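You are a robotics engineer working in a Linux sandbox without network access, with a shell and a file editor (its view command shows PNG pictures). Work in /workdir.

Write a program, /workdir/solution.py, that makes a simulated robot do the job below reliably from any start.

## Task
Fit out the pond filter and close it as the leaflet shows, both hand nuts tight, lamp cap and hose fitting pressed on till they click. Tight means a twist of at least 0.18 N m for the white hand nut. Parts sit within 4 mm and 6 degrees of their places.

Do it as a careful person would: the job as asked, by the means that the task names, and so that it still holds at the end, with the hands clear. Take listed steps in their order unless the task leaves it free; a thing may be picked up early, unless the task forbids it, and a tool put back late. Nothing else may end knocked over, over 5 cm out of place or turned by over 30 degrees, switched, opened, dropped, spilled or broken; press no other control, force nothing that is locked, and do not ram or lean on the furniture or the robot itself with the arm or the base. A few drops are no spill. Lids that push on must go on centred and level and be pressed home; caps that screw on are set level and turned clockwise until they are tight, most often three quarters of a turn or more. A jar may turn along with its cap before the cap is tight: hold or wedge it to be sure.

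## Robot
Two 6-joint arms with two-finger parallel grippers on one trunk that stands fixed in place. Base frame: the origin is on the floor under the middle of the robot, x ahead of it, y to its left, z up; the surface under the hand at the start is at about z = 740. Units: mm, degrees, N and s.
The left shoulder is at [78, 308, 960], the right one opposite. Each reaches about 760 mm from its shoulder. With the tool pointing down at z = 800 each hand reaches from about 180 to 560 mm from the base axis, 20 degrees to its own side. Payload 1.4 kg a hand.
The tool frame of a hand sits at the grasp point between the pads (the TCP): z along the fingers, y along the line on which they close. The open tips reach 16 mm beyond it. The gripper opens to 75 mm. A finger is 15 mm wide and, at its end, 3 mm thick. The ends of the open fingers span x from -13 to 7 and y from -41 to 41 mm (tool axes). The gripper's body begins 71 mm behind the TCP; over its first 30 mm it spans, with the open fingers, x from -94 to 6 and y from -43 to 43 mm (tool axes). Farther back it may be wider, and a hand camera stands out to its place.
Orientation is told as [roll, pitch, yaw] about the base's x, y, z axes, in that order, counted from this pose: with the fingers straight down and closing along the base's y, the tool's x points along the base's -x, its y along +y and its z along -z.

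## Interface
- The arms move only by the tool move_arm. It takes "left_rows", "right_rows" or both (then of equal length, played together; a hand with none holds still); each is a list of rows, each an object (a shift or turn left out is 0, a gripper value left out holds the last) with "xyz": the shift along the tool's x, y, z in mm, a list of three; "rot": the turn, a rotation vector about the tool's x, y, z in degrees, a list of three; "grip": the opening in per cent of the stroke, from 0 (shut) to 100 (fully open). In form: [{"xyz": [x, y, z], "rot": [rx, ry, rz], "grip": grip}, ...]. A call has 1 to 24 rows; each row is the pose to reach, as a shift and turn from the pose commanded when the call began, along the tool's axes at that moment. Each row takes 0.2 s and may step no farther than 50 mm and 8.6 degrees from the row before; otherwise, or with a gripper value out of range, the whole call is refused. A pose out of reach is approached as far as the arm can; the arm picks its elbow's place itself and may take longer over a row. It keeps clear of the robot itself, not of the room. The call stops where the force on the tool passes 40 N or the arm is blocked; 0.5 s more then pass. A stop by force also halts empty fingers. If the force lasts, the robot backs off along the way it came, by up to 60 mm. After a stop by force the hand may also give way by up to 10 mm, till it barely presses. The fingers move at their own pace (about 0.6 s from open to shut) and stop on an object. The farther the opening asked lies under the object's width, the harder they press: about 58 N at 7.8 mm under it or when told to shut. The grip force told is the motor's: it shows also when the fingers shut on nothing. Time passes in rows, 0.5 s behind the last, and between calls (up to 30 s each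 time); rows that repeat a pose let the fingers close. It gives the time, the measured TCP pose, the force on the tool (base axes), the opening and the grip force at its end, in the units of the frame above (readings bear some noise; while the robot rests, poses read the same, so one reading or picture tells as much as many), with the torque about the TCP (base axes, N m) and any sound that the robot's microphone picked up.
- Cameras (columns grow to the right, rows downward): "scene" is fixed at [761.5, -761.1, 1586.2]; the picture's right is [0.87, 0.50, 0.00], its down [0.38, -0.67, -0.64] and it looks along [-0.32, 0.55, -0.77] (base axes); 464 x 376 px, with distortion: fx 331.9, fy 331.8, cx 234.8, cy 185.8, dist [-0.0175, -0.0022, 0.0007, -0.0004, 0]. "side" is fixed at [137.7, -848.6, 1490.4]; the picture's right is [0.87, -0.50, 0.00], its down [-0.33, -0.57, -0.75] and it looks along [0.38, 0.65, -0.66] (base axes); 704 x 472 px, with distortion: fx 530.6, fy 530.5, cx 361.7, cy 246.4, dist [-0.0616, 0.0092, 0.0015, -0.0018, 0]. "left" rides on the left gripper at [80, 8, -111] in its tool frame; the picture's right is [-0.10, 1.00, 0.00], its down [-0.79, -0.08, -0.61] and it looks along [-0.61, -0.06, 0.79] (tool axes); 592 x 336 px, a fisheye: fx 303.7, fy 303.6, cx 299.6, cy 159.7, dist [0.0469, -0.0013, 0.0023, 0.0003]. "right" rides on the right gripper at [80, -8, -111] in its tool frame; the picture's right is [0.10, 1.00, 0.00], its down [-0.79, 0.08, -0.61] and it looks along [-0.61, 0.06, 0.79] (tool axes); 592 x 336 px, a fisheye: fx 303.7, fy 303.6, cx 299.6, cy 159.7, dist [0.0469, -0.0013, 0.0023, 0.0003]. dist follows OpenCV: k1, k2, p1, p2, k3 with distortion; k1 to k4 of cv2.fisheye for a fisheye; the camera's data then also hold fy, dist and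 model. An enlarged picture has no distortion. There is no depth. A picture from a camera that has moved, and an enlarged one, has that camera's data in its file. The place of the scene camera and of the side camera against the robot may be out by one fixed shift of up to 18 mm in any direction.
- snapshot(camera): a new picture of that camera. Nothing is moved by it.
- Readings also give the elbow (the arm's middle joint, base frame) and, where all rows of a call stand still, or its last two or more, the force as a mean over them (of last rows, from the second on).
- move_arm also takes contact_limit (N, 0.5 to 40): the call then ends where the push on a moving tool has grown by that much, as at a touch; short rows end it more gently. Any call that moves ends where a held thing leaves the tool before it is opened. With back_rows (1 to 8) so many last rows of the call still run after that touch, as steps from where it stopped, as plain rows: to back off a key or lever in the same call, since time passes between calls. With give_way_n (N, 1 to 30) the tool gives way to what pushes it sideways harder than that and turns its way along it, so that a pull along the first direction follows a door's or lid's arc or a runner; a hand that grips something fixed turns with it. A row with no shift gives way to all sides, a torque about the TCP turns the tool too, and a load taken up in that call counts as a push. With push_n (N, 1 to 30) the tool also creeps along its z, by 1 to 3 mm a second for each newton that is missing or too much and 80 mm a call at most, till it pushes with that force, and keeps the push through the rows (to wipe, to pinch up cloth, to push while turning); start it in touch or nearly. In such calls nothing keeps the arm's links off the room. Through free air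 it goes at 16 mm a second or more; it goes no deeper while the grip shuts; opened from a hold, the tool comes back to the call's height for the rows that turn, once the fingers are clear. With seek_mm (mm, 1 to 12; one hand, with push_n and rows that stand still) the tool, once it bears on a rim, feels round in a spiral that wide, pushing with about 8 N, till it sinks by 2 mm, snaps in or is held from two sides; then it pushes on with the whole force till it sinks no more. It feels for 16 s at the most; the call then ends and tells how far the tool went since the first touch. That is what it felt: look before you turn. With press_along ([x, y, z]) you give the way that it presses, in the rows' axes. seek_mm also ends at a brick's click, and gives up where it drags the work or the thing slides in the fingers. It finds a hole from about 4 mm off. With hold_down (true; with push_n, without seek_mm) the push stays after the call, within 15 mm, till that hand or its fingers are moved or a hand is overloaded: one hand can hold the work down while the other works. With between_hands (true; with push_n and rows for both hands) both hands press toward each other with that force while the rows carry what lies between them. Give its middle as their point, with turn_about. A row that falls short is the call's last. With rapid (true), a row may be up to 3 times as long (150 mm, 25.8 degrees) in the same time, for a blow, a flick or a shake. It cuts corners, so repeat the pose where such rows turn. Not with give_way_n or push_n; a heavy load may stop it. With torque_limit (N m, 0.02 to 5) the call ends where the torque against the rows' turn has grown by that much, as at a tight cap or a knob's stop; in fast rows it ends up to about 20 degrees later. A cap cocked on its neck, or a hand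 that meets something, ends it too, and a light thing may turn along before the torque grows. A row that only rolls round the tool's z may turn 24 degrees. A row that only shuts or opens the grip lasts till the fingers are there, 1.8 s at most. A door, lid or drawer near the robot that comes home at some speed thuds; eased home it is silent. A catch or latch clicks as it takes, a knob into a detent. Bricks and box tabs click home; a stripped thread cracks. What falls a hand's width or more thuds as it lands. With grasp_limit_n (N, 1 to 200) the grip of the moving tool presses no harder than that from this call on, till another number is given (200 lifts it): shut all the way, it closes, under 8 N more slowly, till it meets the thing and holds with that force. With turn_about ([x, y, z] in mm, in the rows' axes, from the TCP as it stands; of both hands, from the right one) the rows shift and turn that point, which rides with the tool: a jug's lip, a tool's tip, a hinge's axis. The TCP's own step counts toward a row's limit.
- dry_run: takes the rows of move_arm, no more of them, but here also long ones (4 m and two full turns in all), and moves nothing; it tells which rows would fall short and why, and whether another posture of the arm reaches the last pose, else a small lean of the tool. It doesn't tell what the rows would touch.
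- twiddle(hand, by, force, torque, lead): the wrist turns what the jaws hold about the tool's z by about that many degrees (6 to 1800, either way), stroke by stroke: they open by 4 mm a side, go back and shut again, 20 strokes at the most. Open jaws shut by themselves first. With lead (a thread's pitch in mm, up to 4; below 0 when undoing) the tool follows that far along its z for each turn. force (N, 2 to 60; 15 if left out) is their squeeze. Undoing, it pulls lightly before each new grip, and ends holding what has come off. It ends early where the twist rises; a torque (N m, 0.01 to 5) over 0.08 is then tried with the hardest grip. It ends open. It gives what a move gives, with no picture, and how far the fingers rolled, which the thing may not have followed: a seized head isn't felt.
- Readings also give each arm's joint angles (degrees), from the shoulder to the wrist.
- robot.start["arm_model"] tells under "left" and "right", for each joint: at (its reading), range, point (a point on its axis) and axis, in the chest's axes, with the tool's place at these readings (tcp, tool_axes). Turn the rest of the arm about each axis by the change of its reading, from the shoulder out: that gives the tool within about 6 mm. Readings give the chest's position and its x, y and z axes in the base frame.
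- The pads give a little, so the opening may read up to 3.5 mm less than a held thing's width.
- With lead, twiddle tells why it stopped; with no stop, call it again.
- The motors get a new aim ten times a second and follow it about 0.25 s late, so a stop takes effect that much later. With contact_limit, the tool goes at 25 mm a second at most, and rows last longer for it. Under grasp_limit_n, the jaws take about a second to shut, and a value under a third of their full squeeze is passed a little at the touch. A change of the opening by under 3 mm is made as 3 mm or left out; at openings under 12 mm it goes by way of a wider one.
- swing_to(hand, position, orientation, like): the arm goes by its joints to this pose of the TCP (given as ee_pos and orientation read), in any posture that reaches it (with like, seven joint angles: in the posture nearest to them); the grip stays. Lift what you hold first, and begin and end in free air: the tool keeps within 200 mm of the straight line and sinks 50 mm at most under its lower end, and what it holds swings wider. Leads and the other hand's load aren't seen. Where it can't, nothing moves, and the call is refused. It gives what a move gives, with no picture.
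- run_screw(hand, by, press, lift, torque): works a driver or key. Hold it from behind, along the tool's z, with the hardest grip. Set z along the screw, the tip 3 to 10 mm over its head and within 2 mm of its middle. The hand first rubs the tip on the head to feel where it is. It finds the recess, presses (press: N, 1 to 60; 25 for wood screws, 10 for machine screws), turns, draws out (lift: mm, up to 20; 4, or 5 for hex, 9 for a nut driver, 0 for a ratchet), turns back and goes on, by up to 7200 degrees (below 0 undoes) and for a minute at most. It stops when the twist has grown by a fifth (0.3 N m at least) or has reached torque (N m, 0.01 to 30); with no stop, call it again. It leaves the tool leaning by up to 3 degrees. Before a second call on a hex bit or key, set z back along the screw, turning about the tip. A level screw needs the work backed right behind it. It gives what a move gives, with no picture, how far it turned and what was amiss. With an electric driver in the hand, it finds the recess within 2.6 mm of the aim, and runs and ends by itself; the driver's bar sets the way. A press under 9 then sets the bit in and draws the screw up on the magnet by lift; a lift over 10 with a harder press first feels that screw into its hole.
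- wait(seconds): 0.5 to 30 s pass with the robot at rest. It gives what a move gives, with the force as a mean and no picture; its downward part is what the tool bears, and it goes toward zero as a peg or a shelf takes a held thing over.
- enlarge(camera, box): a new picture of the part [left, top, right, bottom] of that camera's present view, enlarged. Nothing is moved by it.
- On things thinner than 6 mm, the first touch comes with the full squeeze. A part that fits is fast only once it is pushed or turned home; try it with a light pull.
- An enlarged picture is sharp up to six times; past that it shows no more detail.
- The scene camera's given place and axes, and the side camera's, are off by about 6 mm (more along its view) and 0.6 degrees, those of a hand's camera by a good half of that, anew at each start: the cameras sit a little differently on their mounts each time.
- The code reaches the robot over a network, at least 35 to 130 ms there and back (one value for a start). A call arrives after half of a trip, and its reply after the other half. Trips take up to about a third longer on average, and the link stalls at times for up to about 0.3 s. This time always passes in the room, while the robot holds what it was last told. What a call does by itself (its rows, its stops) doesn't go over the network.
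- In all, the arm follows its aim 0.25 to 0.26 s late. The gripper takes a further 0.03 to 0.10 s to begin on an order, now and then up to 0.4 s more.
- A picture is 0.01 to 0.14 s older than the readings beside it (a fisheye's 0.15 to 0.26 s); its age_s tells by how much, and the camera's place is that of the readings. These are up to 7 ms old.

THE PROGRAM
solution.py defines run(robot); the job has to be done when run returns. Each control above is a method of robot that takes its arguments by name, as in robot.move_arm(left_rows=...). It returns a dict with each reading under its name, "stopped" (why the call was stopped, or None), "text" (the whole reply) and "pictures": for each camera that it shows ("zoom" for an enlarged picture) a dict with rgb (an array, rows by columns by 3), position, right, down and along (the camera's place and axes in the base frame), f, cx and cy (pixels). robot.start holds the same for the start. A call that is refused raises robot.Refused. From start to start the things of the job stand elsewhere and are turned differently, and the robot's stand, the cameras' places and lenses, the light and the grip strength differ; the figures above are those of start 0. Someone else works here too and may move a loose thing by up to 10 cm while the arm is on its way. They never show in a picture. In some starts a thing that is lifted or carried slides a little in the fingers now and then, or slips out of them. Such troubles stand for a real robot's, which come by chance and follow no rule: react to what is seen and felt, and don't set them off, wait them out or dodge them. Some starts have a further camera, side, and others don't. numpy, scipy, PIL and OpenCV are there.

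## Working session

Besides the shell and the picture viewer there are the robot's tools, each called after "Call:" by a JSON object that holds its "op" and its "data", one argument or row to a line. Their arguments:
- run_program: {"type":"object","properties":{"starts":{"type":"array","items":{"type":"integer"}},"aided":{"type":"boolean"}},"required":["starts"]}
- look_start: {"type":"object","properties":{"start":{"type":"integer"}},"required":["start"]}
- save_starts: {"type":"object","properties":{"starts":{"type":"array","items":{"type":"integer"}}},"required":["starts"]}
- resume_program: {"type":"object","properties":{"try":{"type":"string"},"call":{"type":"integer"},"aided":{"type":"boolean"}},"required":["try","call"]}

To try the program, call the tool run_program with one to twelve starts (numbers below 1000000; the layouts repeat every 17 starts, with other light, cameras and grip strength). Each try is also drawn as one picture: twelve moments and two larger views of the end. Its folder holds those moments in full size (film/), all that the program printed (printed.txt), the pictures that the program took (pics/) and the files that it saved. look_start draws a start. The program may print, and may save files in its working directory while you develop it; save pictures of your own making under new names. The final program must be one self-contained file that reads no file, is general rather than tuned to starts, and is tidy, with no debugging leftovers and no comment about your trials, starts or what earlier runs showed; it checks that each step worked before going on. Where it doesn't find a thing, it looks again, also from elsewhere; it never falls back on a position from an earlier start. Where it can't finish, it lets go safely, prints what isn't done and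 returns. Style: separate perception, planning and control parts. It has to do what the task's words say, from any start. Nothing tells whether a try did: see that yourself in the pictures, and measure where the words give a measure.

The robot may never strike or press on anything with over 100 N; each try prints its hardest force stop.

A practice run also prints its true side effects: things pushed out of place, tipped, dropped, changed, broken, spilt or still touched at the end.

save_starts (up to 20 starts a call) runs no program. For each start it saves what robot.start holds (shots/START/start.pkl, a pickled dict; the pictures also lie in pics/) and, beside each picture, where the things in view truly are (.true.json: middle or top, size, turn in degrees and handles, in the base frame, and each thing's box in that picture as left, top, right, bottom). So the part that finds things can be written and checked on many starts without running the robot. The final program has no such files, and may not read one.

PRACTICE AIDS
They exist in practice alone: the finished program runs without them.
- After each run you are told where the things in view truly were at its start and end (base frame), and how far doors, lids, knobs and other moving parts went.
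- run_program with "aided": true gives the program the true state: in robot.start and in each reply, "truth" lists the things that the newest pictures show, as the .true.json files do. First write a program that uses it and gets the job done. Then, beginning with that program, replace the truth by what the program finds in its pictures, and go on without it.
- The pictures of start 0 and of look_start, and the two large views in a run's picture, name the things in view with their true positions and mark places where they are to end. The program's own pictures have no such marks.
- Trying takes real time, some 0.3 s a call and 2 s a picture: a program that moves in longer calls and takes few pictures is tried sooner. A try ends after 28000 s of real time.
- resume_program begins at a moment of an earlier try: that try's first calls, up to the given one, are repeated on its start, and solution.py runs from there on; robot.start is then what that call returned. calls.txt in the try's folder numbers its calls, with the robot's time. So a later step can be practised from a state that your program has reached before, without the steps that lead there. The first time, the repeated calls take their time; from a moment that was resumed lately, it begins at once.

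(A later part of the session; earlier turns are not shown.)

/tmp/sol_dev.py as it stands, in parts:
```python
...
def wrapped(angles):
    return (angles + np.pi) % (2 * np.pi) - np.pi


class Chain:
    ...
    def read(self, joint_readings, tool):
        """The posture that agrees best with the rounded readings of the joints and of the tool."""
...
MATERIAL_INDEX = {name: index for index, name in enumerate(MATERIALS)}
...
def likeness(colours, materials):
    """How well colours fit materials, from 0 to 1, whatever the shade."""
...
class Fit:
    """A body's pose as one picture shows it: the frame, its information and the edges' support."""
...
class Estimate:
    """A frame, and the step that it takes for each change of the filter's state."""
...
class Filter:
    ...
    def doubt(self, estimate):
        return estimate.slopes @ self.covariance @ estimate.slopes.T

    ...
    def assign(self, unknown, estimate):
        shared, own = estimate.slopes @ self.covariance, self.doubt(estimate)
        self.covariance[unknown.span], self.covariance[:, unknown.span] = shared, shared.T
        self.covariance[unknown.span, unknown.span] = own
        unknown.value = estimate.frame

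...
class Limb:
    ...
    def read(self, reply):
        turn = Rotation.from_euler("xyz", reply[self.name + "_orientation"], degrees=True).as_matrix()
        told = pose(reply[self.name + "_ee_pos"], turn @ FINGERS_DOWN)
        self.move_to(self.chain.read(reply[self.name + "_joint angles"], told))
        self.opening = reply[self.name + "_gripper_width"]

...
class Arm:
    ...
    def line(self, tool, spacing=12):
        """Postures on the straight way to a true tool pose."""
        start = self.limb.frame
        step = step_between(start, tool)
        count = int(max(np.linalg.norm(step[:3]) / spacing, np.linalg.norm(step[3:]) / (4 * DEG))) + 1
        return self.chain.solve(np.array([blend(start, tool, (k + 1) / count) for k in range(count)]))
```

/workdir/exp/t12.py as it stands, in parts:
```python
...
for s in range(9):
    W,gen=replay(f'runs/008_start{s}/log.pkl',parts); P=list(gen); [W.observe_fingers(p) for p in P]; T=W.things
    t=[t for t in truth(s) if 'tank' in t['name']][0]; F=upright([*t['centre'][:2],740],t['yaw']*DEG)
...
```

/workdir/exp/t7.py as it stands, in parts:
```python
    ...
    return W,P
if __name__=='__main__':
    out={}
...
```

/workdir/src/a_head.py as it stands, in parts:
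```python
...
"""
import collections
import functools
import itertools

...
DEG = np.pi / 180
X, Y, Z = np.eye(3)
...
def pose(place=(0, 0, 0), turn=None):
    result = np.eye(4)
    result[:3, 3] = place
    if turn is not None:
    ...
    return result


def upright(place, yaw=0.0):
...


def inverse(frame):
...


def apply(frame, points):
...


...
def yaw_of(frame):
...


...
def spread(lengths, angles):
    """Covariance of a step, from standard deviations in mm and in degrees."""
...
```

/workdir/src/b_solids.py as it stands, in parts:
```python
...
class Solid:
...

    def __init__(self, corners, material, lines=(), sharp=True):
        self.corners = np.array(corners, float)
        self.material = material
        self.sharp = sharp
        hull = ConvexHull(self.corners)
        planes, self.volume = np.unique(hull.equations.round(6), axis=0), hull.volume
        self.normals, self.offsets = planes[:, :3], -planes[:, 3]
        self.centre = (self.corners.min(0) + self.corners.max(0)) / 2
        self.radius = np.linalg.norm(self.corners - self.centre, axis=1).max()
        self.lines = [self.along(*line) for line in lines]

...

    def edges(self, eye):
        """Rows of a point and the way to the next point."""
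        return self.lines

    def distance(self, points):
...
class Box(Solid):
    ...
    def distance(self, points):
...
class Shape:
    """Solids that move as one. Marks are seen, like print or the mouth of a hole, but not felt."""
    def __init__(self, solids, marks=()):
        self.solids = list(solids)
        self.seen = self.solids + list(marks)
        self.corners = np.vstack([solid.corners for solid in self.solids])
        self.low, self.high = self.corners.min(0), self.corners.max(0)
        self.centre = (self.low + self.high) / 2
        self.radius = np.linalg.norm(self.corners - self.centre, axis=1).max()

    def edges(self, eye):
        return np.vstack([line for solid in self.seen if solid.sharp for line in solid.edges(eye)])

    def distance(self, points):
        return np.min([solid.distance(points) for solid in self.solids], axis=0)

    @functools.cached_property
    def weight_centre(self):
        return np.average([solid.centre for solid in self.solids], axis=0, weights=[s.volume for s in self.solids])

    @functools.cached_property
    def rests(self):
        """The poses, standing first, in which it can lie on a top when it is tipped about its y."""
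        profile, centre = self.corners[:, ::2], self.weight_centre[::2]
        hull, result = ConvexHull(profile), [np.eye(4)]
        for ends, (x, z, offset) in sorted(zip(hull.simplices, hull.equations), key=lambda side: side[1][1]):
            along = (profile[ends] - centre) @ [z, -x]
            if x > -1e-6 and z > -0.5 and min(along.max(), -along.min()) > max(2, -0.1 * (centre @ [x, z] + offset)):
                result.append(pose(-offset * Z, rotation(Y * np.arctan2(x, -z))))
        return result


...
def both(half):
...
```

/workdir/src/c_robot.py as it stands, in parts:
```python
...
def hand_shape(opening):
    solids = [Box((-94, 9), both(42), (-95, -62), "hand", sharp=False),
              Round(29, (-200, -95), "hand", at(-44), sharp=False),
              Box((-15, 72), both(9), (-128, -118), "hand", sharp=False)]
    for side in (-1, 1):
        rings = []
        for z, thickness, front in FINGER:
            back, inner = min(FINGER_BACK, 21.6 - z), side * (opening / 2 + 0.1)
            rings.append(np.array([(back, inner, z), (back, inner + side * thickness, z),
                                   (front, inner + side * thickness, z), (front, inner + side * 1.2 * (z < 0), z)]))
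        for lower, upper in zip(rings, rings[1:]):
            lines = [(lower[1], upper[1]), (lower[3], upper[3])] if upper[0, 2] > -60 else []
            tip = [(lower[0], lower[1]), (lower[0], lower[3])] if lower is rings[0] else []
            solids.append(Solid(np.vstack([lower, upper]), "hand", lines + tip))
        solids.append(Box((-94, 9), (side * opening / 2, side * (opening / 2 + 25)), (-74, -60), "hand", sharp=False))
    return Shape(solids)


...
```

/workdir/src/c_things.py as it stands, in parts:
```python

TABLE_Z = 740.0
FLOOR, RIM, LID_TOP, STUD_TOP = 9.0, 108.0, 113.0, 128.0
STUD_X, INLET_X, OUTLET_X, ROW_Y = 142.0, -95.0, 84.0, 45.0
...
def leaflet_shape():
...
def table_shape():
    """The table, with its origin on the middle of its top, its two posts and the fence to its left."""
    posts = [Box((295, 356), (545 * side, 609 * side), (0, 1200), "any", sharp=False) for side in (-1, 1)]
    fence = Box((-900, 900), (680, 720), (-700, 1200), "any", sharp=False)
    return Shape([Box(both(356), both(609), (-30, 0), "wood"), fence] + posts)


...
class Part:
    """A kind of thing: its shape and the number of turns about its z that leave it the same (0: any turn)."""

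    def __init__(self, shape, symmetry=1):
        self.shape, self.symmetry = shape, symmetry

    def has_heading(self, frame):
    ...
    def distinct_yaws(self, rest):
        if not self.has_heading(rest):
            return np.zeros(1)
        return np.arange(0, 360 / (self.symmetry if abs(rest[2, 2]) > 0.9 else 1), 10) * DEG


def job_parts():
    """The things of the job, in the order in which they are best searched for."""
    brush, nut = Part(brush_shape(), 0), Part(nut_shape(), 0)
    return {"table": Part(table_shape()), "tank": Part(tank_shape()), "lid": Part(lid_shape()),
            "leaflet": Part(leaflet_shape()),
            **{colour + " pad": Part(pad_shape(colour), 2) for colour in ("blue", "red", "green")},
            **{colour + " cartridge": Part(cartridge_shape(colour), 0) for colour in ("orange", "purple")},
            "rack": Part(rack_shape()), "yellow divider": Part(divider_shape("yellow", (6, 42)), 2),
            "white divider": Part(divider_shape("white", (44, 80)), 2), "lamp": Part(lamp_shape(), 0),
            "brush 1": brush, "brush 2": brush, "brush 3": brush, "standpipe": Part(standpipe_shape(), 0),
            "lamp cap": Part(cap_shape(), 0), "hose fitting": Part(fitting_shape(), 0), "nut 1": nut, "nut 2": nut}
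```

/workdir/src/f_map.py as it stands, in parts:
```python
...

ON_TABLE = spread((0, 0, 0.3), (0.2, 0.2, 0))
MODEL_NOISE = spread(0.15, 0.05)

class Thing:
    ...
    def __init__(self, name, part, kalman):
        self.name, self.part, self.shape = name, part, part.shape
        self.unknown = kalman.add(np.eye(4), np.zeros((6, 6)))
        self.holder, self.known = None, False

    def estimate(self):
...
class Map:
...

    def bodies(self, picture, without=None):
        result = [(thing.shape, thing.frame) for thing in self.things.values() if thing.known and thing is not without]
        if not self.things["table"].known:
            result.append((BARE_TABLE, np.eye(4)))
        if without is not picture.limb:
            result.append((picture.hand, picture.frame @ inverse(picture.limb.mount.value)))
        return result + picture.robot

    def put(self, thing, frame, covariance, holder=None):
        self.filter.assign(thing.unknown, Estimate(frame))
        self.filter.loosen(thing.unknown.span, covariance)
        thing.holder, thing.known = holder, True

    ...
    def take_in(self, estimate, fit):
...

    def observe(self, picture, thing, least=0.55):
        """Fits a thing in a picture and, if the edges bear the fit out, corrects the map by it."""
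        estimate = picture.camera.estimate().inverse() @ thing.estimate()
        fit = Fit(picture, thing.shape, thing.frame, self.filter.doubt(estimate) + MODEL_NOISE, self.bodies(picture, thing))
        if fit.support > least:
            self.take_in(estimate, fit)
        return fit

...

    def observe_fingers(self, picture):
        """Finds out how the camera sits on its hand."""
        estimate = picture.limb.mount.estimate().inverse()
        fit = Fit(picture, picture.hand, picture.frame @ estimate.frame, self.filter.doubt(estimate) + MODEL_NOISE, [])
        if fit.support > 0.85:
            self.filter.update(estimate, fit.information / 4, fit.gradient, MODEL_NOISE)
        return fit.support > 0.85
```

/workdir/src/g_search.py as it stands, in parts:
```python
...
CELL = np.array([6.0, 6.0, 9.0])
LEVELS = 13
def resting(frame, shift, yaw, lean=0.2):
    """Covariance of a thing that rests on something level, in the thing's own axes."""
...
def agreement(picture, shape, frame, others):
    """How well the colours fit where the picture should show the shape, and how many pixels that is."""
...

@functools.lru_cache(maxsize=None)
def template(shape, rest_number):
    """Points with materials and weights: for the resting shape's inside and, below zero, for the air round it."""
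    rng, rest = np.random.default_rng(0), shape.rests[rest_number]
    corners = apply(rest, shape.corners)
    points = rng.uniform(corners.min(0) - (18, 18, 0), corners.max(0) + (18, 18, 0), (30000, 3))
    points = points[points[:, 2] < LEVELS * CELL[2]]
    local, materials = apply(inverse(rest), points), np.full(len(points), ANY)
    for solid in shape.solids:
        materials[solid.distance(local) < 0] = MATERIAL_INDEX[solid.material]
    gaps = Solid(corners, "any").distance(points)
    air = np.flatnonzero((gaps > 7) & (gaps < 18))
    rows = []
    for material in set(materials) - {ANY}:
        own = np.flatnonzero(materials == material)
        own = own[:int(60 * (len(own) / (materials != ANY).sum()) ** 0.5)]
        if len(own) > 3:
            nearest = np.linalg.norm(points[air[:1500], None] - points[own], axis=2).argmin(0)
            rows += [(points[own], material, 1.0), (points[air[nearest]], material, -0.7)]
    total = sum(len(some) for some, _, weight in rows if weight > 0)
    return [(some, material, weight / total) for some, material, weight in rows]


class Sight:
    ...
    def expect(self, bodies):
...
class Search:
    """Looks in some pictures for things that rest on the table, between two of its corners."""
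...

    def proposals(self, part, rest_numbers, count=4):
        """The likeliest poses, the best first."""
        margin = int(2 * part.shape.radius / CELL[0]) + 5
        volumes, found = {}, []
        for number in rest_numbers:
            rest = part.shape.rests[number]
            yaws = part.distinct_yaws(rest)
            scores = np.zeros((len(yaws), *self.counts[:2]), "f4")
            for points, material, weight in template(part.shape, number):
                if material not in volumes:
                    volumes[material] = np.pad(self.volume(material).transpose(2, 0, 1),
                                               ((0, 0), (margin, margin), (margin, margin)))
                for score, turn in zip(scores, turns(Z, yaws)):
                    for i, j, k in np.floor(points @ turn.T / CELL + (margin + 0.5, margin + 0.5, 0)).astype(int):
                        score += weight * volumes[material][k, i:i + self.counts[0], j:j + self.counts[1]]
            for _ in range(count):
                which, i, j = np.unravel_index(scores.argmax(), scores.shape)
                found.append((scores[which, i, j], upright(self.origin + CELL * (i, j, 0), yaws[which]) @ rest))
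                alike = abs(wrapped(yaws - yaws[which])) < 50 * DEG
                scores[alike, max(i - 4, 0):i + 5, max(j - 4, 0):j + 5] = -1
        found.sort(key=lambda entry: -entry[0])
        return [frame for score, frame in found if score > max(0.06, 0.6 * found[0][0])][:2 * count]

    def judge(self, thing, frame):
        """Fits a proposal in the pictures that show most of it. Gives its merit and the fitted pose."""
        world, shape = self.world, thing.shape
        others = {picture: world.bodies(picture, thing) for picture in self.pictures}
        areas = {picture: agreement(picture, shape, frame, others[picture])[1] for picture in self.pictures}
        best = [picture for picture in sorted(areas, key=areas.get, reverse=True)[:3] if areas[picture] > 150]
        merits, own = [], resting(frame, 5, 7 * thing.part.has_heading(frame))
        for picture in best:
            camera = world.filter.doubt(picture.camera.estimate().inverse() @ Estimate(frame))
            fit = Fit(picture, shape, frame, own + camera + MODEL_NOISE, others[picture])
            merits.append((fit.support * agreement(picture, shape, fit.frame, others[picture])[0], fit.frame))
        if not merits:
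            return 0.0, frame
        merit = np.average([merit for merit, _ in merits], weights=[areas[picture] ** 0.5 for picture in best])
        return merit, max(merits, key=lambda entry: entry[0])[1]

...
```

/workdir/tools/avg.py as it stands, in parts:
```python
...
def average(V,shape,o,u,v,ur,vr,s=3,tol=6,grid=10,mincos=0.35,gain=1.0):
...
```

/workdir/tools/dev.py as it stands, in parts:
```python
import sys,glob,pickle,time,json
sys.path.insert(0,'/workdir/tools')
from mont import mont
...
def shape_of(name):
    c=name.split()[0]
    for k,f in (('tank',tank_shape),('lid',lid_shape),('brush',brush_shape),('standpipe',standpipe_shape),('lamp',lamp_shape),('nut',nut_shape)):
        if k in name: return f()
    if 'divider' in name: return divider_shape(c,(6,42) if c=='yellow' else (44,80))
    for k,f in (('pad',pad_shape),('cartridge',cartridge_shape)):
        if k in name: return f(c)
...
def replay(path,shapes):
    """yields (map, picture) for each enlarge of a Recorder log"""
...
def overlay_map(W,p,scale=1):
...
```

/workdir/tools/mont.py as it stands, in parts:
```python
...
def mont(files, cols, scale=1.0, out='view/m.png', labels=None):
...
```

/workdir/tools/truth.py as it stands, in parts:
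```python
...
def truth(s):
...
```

```bash
cd /workdir; python - <<'E'
s=open('src/a_head.py').read()
s=s.replace("import collections\n","import collections\nimport copy\n")
open('src/a_head.py','w').write(s)
s=open('src/b_solids.py').read()
s=s.replace('''        self.sharp = sharp
''','''        self.sharp = sharp
        self.frame = getattr(self, "frame", np.eye(4))
''')
s=s.replace('''    def edges(self, eye):
        """Rows of''','''    def moved(self, frame):
        other, turn = copy.copy(self), frame[:3, :3].T
        other.corners, other.centre = apply(frame, self.corners), apply(frame, self.centre)
        other.normals, other.frame = self.normals @ turn, frame @ self.frame
        other.offsets = self.offsets + other.normals @ frame[:3, 3]
        other.lines = [np.c_[apply(frame, line[:, :3]), line[:, 3:] @ turn] for line in self.lines]
        return other

    def edges(self, eye):
        """Rows of''')
s=s.replace('''    def __init__(self, corners, material, lines=(), sharp=True):
        self.corners = np.array(corners, float)
        self.material = material
        self.sharp = sharp
        self.frame = getattr(self, "frame", np.eye(4))
''','''    frame = np.eye(4)

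    def __init__(self, corners, material, lines=(), sharp=True):
        self.corners = np.array(corners, float)
        self.material = material
        self.sharp = sharp
''')
s=s.replace('''        self.solids = list(solids)
        self.seen = self.solids + list(marks)
''','''        self.solids, self.marks = list(solids), list(marks)
        self.seen = self.solids + self.marks
''')
s=s.replace('''    @functools.cached_property
    def weight_centre''','''    def joined(self, other, frame):
        return Shape(self.solids + [solid.moved(frame) for solid in other.solids],
                     self.marks + [mark.moved(frame) for mark in other.marks])

    @functools.cached_property
    def cloud(self):
        """Points spread over its surface."""
        axes = [np.linspace(low, high, int((high - low) / 16) + 2) for low, high in zip(self.low, self.high)]
        points = np.stack(np.meshgrid(*axes), -1).reshape(-1, 3)
        corners = np.vstack([solid.corners[::3 if len(solid.corners) > 8 else 1] for solid in self.solids])
        return np.vstack([points[abs(self.distance(points)) < 2], corners])

    @functools.cached_property
    def weight_centre''')
open('src/b_solids.py','w').write(s)

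s=open('src/f_map.py').read()
s=s.replace('''        self.holder, self.known = None, False
''','''        self.holder, self.placed = None, False

    @property
    def known(self):
        return self.placed and (self.holder.known if isinstance(self.holder, Thing) else True)

    def rides_on(self, other):
        return self.holder is other or (isinstance(self.holder, Thing) and self.holder.rides_on(other))
''')
s=s.replace("thing.holder, thing.known = holder, True","thing.holder, thing.placed = holder, True")
s=s.replace('''    def put(self''','''    def whole(self, thing):
        """The shape of a thing together with all that rides on it."""
        shape = thing.shape
        for rider in self.things.values():
            if rider.placed and rider.rides_on(thing):
                shape = shape.joined(rider.shape, inverse(thing.frame) @ rider.frame)
        return shape

    def put(self''')
s=s.replace("ON_TABLE = spread((0, 0, 0.3), (0.2, 0.2, 0))\n","")
open('src/f_map.py','w').write(s)

s=open('src/g_search.py').read()
s=s.replace("@functools.lru_cache(maxsize=None)\ndef template(shape, rest_number):","@functools.lru_cache(maxsize=32)\ndef template(shape, rest_number):")
s=s.replace("def proposals(self, part, rest_numbers, count=4):","def proposals(self, part, shape, rest_numbers, count=4):").replace("part.shape","shape")
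a=s.index('    def judge(')
s=s[:a]+'''    def judge(self, thing, shape, frame, most=3):
        """Fits a proposal in the pictures that show most of it. Gives its merit and the fitted pose."""
        others = {picture: self.world.bodies(picture, thing) for picture in self.pictures}
        areas = {picture: agreement(picture, shape, frame, others[picture])[1] for picture in self.pictures}
        best = [picture for picture in sorted(areas, key=areas.get, reverse=True)[:most] if areas[picture] > 150]
        merits, own = [], resting(frame, 5, 7 * thing.part.has_heading(frame)) + MODEL_NOISE
        for picture in best:
            camera = self.world.filter.doubt(picture.camera.estimate().inverse() @ Estimate(frame))
            fit = Fit(picture, shape, frame, own + camera, others[picture])
            merits.append((fit.support * agreement(picture, shape, fit.frame, others[picture])[0], fit.frame))
        if not merits:
            return 0.0, frame
        merit = np.average([merit for merit, _ in merits], weights=[areas[picture] ** 0.5 for picture in best])
        return merit, max(merits, key=lambda entry: entry[0])[1]

    def find(self, thing, rest_numbers=(0,), least=0.5):
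        """Puts a thing that isn't on the map where it fits best, if it fits well enough anywhere."""
        world, shape = self.world, self.world.whole(thing)
        judged = [(self.judge(thing, shape, frame)[0], frame)
                  for frame in self.proposals(thing.part, shape, rest_numbers)]
        thing.merits = [round(entry[0], 2) for entry in judged]
        merit, frame = max(judged, key=lambda entry: entry[0], default=(0, None))
        if merit < least:
            return False
        world.put(thing, frame, resting(frame, 8, 8 * thing.part.has_heading(frame)))
        world.observe_in(self.pictures, thing, shape)
        for sight in self.sights:
            sight.expect([(shape, thing.frame)])
        return True

    def find_table(self):
        """Finds the table by its far and its right edge, where the wood ends."""
        wood = sum(likeness(sight.colours, MATERIAL_INDEX["wood"])[sight.index] * (sight.distance < 1e4)
                   for sight in self.sights).reshape(self.counts)[..., 0]
        seen = sum(sight.distance < 1e4 for sight in self.sights).reshape(self.counts)[..., 0]
        table, step = self.world.things["table"], np.r_[[1.0] * 6, [-1.0] * 6]
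        edges = []
        for axis, sign in ((0, -1), (1, 1)):
            profile = wood.sum(1 - axis) / (seen.sum(1 - axis) + 1)
            rise = sign * np.convolve(profile, step, "valid")
            half = slice(len(rise) * 2 // 3, None) if sign < 0 else slice(0, len(rise) // 4)
            edges.append(self.origin[axis] + CELL[axis] * (np.arange(len(rise))[half][rise[half].argmax()] + 5.5))
        frame = upright((edges[0] - TABLE_SIZE[0] / 2, edges[1] + TABLE_SIZE[1] / 2, TABLE_Z))
        self.world.put(table, frame, spread((10, 10, 0.1), (0.02, 0.02, 1.5)))
        fits = self.world.observe_in(self.pictures, table)
        table.placed = np.median([fit.support for fit in fits]) > 0.5
        return table.placed
'''
open('src/g_search.py','w').write(s)

s=open('src/f_map.py').read()
a=s.index('    def observe(self'); b=s.index('    def observe_fingers')
s=s[:a]+'''    def observe(self, picture, thing, shape=None, least=0.55):
        """Fits a thing in a picture and, if the edges bear the fit out, corrects the map by it."""
        estimate = picture.camera.estimate().inverse() @ thing.estimate()
        others = self.bodies(picture, thing, riders=shape is None or shape is thing.shape)
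        fit = Fit(picture, shape or thing.shape, thing.frame, self.filter.doubt(estimate) + MODEL_NOISE, others)
        if fit.support > least:
            self.take_in(estimate, fit)
        return fit

    def observe_in(self, pictures, thing, shape=None):
        """Observes a thing in several pictures, beginning with the one that shows most of it."""
        areas = [agreement(picture, thing.shape, thing.frame, self.bodies(picture, thing))[1] for picture in pictures]
        return [self.observe(pictures[k], thing, shape) for k in np.argsort(areas)[::-1][:6] if areas[k] > 150]

'''+s[b:]
s=s.replace('''    def bodies(self, picture, without=None):
        result = [(thing.shape, thing.frame) for thing in self.things.values() if thing.known and thing is not without]
''','''    def bodies(self, picture, without=None, riders=True):
        result = [(thing.shape, thing.frame) for thing in self.things.values()
                  if thing.known and thing is not without and (riders or not thing.rides_on(without))]
''')
s=s.replace("        if without is not picture.limb:\n            result.append","        result.append")
open('src/f_map.py','w').write(s)
s=open('src/c_things.py').read()
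s=s.replace("TABLE_Z = 740.0\n","TABLE_Z, TABLE_SIZE = 740.0, np.array([712.0, 1218.0])\n")
s=s.replace("Box(both(356), both(609), (-30, 0), \"wood\")","Box(*map(both, TABLE_SIZE / 2), (-30, 0), \"wood\")")
s+='''

IN_RACK = {"yellow divider": (-22, 0, 7.7), "white divider": (22, 0, 7.7), "lamp": (0, -110, 7.7)}
'''
open('src/c_things.py','w').write(s)
s=open('src/c_robot.py').read()
s=s.replace('''              Box((-15, 72), both(9), (-128, -118), "hand", sharp=False)]''','''              Box((-15, 68), both(9), (-128, -118), "hand", sharp=False),
              Box((68, 102), both(22), (-138, -100), "hand", sharp=False)]''')
open('src/c_robot.py','w').write(s)
E
cat >> src/g_search.py <<'E'


def turn_if_reversed(world, pictures, thing):
    """Turns a thing end for end on the map if the pictures bear that out better."""
    merits = np.zeros(2)
    for picture in pictures:
        others = world.bodies(picture, thing)
        for k, frame in enumerate((thing.frame, thing.frame @ upright((0, 0, 0), np.pi))):
            colours, area = agreement(picture, thing.shape, frame, others)
            if area > 1000:
                merits[k] += colours * Fit(picture, thing.shape, frame, spread(1, 0.3), others).support * area ** 0.5
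    thing.flip = (merits / merits.max()).round(2)
    if merits[1] > merits[0]:
        world.filter.assign(thing.unknown, thing.unknown.estimate() @ Estimate(upright((0, 0, 0), np.pi)))


def chart(world, pictures):
    """Looks in the pictures for all that isn't on the map yet."""
    things = world.things
    if not things["tank"].known:
        greens = [likeness(picture.rgb[::8, ::8], MATERIAL_INDEX["tank"]).mean() for picture in pictures]
        for k in np.argsort(greens)[::-1][:4]:
            if Search(world, [pictures[k]]).find(things["tank"], least=0.6):
                for limb in world.limbs.values():
                    world.observe_in([other for other in pictures if other.limb is limb], things["tank"])
                turn_if_reversed(world, pictures, things["tank"])
                break
        else:
            return
    search = Search(world, pictures, high=(980, 760))
    for thing in things.values():
        if not thing.placed and thing is not things["table"]:
            search.find(thing, range(len(thing.shape.rests)) if thing.name == "hose fitting" else (0,))
    if not things["table"].known:
        search.find_table()
E
cat > exp/t11.py <<'E'
import sys; sys.path[:0]=['/workdir/tools']
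from dev import *
from truth import truth
parts=job_parts()
def errors(W,s):
    T=W.things; A=[];B=[];Y=[]
    for t in truth(s):
        kind=[w for w in t['name'].split() if w in('tank','lid','pad','cartridge','divider','lamp','brush','standpipe','nut')][0]
        c=[u for n,u in T.items() if kind in n and 'cap' not in n and u.known and (kind not in('pad','cartridge','divider') or t['name'].split()[0] in n)]
        if not c: continue
        u=min(c,key=lambda u:np.linalg.norm(u.frame[:2,3]-t['centre'][:2])); A.append(complex(*u.frame[:2,3])); B.append(complex(*t['centre'][:2]))
        Y.append(wrapped((yaw_of(u.frame)-t['yaw']*DEG)*u.part.symmetry)/max(1,u.part.symmetry)/DEG)
    A,B=np.array(A),np.array(B); d=(A-B).mean(); A-=A.mean(); B-=B.mean(); r=np.angle(A@B.conj())
    return 'gauge %.0f mm %.1f deg, resid max %.1f, yaw max %.1f'%(abs(d),r/DEG,abs(A-B*np.exp(1j*r)).max(),abs(np.array(Y)).max())
def test(s):
    t0=time.time(); W,gen=replay(f'runs/008_start{s}/log.pkl',parts); P=list(gen); [W.observe_fingers(p) for p in P]; T=W.things
    for n,p in IN_RACK.items(): W.put(T[n],pose(p),spread(.7,(.3,1.5,.3)) if 'div' in n else spread((.7,.7,.3),(.7,.7,0)),T['rack'])
    chart(W,P)
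    print(s,'t %.0f'%(time.time()-t0),errors(W,s),'flip',T['tank'].flip,'table',T['table'].frame[:2,3].round(),'missing',[n for n,t in T.items() if not t.known])
    print('   ',' '.join('%s %s'%(n[:8],'/'.join('%d'%(100*m) for m in sorted(t.merits)[::-1][:2])) for n,t in T.items() if hasattr(t,'merits')), 'fit z %.1f'%T['hose fitting'].frame[2,2])
    return W,P
if __name__=='__main__':
    for s in sys.argv[1:] or range(9): W,P=test(int(s))
    mont([overlay_map(W,p) for p in P],5,0.66,labels=['']*10)
E
(python exp/t11.py 0 1 2 3 > /tmp/o1 2>&1 &  python exp/t11.py 4 5 6 7 8 > /tmp/o2 2>&1; wait); cat /tmp/o1 /tmp/o2
```

```text
0 t 22 gauge 11 mm -0.5 deg, resid max 1.6, yaw max 0.8 flip [1.   0.89] table [545. -54.] missing []
    tank 82/82 lid 93/69 leaflet 62/36 blue pad 66/56 red pad 80/79 green pa 85/76 orange c 80 purple c 76 rack 74/65 brush 1 83/77 brush 2 77/68 brush 3 69 standpip 85 lamp cap 89 hose fit 88/60 nut 1 95/27 nut 2 99/26 fit z -0.2
1 t 20 gauge 15 mm -2.2 deg, resid max 1.1, yaw max 2.6 flip [1.   0.87] table [343.  -8.] missing ['leaflet']
    tank 83/81 lid 88/53 leaflet 27/24 blue pad 66/45 red pad 73/57 green pa 65/39 orange c 71 purple c 76 rack 76/49 brush 1 78/77 brush 2 77/75 brush 3 74 standpip 82 lamp cap 68 hose fit 84/52 nut 1 99/98 nut 2 98/50 fit z -0.2
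2 t 22 gauge 12 mm -1.3 deg, resid max 1.2, yaw max 1.9 flip [1.   0.73] table [539.  38.] missing []
    tank 77/76 lid 93/92 leaflet 97/30 blue pad 70/70 red pad 79/68 green pa 86/43 orange c 73 purple c 82/5 rack 67/62 brush 1 81/79 brush 2 79 brush 3 59 standpip 90 lamp cap 87 hose fit 83/48 nut 1 98/94 nut 2 94 fit z -0.2
3 t 23 gauge 11 mm -1.3 deg, resid max 1.0, yaw max 1.7 flip [0.91 1.  ] table [489.  42.] missing []
    tank 79/78 lid 84/61 leaflet 61/50 blue pad 64/60 red pad 83/75 green pa 81/68 orange c 78/3 purple c 81/15 rack 69/64 brush 1 87/85 brush 2 84/82 brush 3 80 standpip 85 lamp cap 84 hose fit 66/48 nut 1 97/94 nut 2 94/33 fit z 1.0
4 t 23 gauge 14 mm -0.8 deg, resid max 1.7, yaw max 1.0 flip [1.   0.86] table [346.  42.] missing ['leaflet']
    tank 87/79 lid 91/79 leaflet 36/33 blue pad 76/49 red pad 84/82 green pa 72/62 orange c 81/69 purple c 84/18 rack 77/77 brush 1 88/81 brush 2 80/80 brush 3 80 standpip 88/33 lamp cap 88 hose fit 73/47 nut 1 98/98 nut 2 98/52 fit z -0.2
5 t 18 gauge 10 mm -1.5 deg, resid max 1.5, yaw max 1.5 flip [0.87 1.  ] table [479.  41.] missing []
    tank 73/48 lid 84/50 leaflet 60/59 blue pad 87/66 red pad 65/65 green pa 74/69 orange c 81/12 purple c 84/17 rack 72/60 brush 1 87/77 brush 2 77/61 brush 3 61 standpip 88 lamp cap 85 hose fit 85/51 nut 1 96/96 nut 2 96/30 fit z -0.2
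6 t 20 gauge 85 mm 17.5 deg, resid max 550.2, yaw max 1.0 flip [1.   0.88] table [545. -52.] missing ['leaflet']
    tank 87/81 lid 85/65 leaflet 33/31 blue pad 74/39 red pad 73/53 green pa 75/64 orange c 77 purple c 81 rack 71/40 brush 1 83/79 brush 2 79/74 brush 3 74 standpip 78/46 lamp cap 84 hose fit 81/61 nut 1 54/46 nut 2 51/46 fit z 1.0
7 t 19 gauge 7 mm -1.0 deg, resid max 1.8, yaw max 1.9 flip [0.86 1.  ] table [493.  -7.] missing []
    tank 69/38 lid 93/75 leaflet 60/59 blue pad 77/77 red pad 61/55 green pa 71/68 orange c 70 purple c 78 rack 65/64 brush 1 78/70 brush 2 70/69 brush 3 69 standpip 83 lamp cap 84 hose fit 83/50 nut 1 97/94 nut 2 94/18 fit z -0.2
8 t 19 gauge 6 mm -0.5 deg, resid max 1.3, yaw max 0.7 flip [1.   0.77] table [530.  14.] missing []
    tank 89/63 lid 91/73 leaflet 92/71 blue pad 69/69 red pad 57/54 green pa 83/67 orange c 82 purple c 87/14 rack 69/49 brush 1 75/69 brush 2 75/65 brush 3 65 standpip 82 lamp cap 91 hose fit 87/56 nut 1 98/97 nut 2 97 fit z -0.2
```

```bash
cd /workdir; cat > /tmp/a.py <<'E'
import sys; sys.path[:0]=['/workdir/exp']
from t11 import *
W,P=test(6)
S=Search(W,P,high=(980,760)); L=W.things['leaflet']
for f in S.proposals(L.part,L.shape,(0,),8): print(f[:2,3],yaw_of(f)/DEG)
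for n in('nut 1','nut 2','hose fitting'): print(W.things[n].frame[:3,3])
print([t['centre'] for t in truth(6) if 'nut' in t['name']])
mont([overlay_map(W,p) for p in P],5,0.66,labels=['']*10)
E
python /tmp/a.py
```

```text
6 t 19 gauge 85 mm 17.5 deg, resid max 550.2, yaw max 1.0 flip [1.   0.88] table [545. -52.] missing ['leaflet']
    tank 87/81 lid 85/65 leaflet 33/31 blue pad 74/39 red pad 73/53 green pa 75/64 orange c 77 purple c 81 rack 71/40 brush 1 83/79 brush 2 79/74 brush 3 74 standpip 78/46 lamp cap 84 hose fit 81/61 nut 1 54/46 nut 2 51/46 fit z 1.0
[882. -52.] 180.0
[852. -64.] 180.0
[870.   2.] -160.00000000000003
[ 870. -100.] -160.00000000000003
[714. -76.] 0.0
[858.  32.] -149.99999999999997
[852. -34.] 180.0
[ 864. -136.] -149.99999999999997
[685.87 115.68 740.01]
[684.48  67.44 740.02]
[ 306.26 -184.96  740.29]
[[448.0, -594.0, 749.0], [467.0, -510.0, 749.0]]
```

View /workdir/view/m.png

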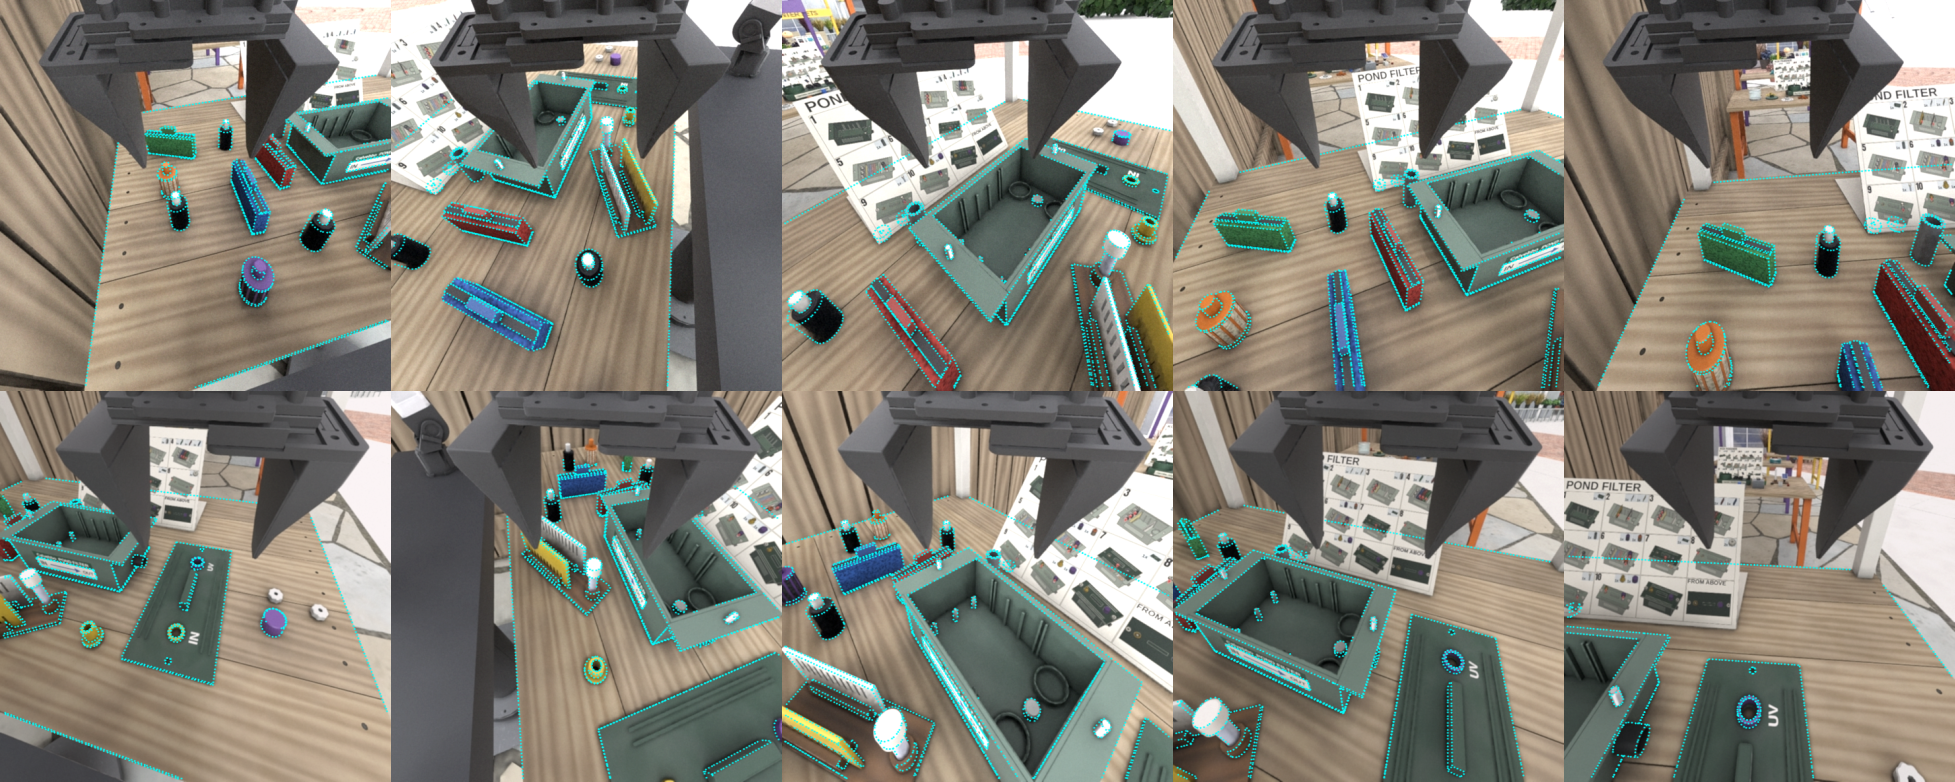

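```bash
cd /workdir; python - <<'E'
s=open('src/c_things.py').read()
s=s.replace('''    def __init__(self, shape, symmetry=1):
        self.shape, self.symmetry = shape, symmetry
''','''    def __init__(self, shape, symmetry=1, yaws=None):
        self.shape, self.symmetry, self.yaws = shape, symmetry, yaws
''')
s=s.replace('''        if not self.has_heading(rest):
            return np.zeros(1)
''','''        if self.yaws is not None or not self.has_heading(rest):
            return np.zeros(1) if self.yaws is None else self.yaws
''')
s=s.replace('Part(leaflet_shape())','Part(leaflet_shape(), yaws=np.arange(-25, 26, 5) * DEG)')
open('src/c_things.py','w').write(s)
s=open('src/g_search.py').read()
s=s.replace("resting(frame, 5, 7 * thing.part.has_heading(frame))","resting(frame, 4 + shape.radius / 25, 7 * thing.part.has_heading(frame))")
s=s.replace("resting(frame, 8, 8 * thing.part.has_heading(frame))","resting(frame, 7 + shape.radius / 25, 8 * thing.part.has_heading(frame))")
s=s.replace("points = points[points[:, 2] < LEVELS * CELL[2]]","points = points[points[:, 2] < LEVELS * CELL[2]]")
open('src/g_search.py','w').write(s)
E
(python exp/t11.py 0 1 2 3 > /tmp/o1 2>&1 &  python exp/t11.py 4 5 6 7 8 > /tmp/o2 2>&1; wait); cat /tmp/o1 /tmp/o2 | cut -c1-130
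```

```text
0 t 23 gauge 12 mm -1.0 deg, resid max 1.3, yaw max 1.4 flip [0.89 1.  ] table [542. -60.] missing []
    tank 83/81 lid 93/91 leaflet 94/93 blue pad 65/52 red pad 80/80 green pa 85/85 orange c 81 purple c 78 rack 74/70 brush 1 83/7
1 t 22 gauge 13 mm -1.8 deg, resid max 2.9, yaw max 2.3 flip [1.   0.86] table [341.  -7.] missing []
    tank 83/81 lid 88/88 leaflet 89/85 blue pad 65/47 red pad 73/72 green pa 69/66 orange c 72 purple c 76 rack 77/76 brush 1 77/7
2 t 21 gauge 13 mm -1.5 deg, resid max 1.4, yaw max 2.2 flip [1.   0.73] table [537.  36.] missing []
    tank 81/80 lid 93/92 leaflet 97/97 blue pad 69/64 red pad 80/79 green pa 87/86 orange c 72 purple c 82/5 rack 72/67 brush 1 81
3 t 21 gauge 12 mm -1.3 deg, resid max 1.1, yaw max 1.9 flip [0.91 1.  ] table [484.  40.] missing []
    tank 81/81 lid 84/84 leaflet 92/90 blue pad 63/61 red pad 82/82 green pa 82/81 orange c 77/23 purple c 82/28 rack 73/68 brush 
4 t 23 gauge 14 mm -0.9 deg, resid max 1.8, yaw max 1.1 flip [1.   0.86] table [354.  42.] missing []
    tank 86/79 lid 91/90 leaflet 96/80 blue pad 76/55 red pad 84/82 green pa 72/70 orange c 83 purple c 83/15 rack 77/76 brush 1 8
5 t 21 gauge 11 mm -1.5 deg, resid max 1.5, yaw max 1.6 flip [0.87 1.  ] table [471.  37.] missing []
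    tank 78/50 lid 84/84 leaflet 89/88 blue pad 87/71 red pad 64/64 green pa 73/71 orange c 81/13 purple c 85/17 rack 71/71 brush 
6 t 21 gauge 10 mm -0.7 deg, resid max 1.3, yaw max 1.2 flip [1.   0.88] table [544. -54.] missing []
    tank 87/81 lid 86/85 leaflet 94/93 blue pad 75/75 red pad 73/64 green pa 74/74 orange c 76 purple c 82 rack 71/69 brush 1 84/7
7 t 19 gauge 11 mm -1.4 deg, resid max 4.1, yaw max 1.9 flip [0.89 1.  ] table [493. -12.] missing []
    tank 65/35 lid 93/93 leaflet 97/97 blue pad 77/77 red pad 53/52 green pa 71/50 orange c 68 purple c 76/20 rack 68/63 brush 1 8
8 t 18 gauge 6 mm -0.7 deg, resid max 1.1, yaw max 0.9 flip [1.   0.77] table [531.  13.] missing []
    tank 88/62 lid 91/91 leaflet 96/94 blue pad 69/69 red pad 56/50 green pa 84/84 orange c 82 purple c 87/9 rack 70/69 brush 1 80
```

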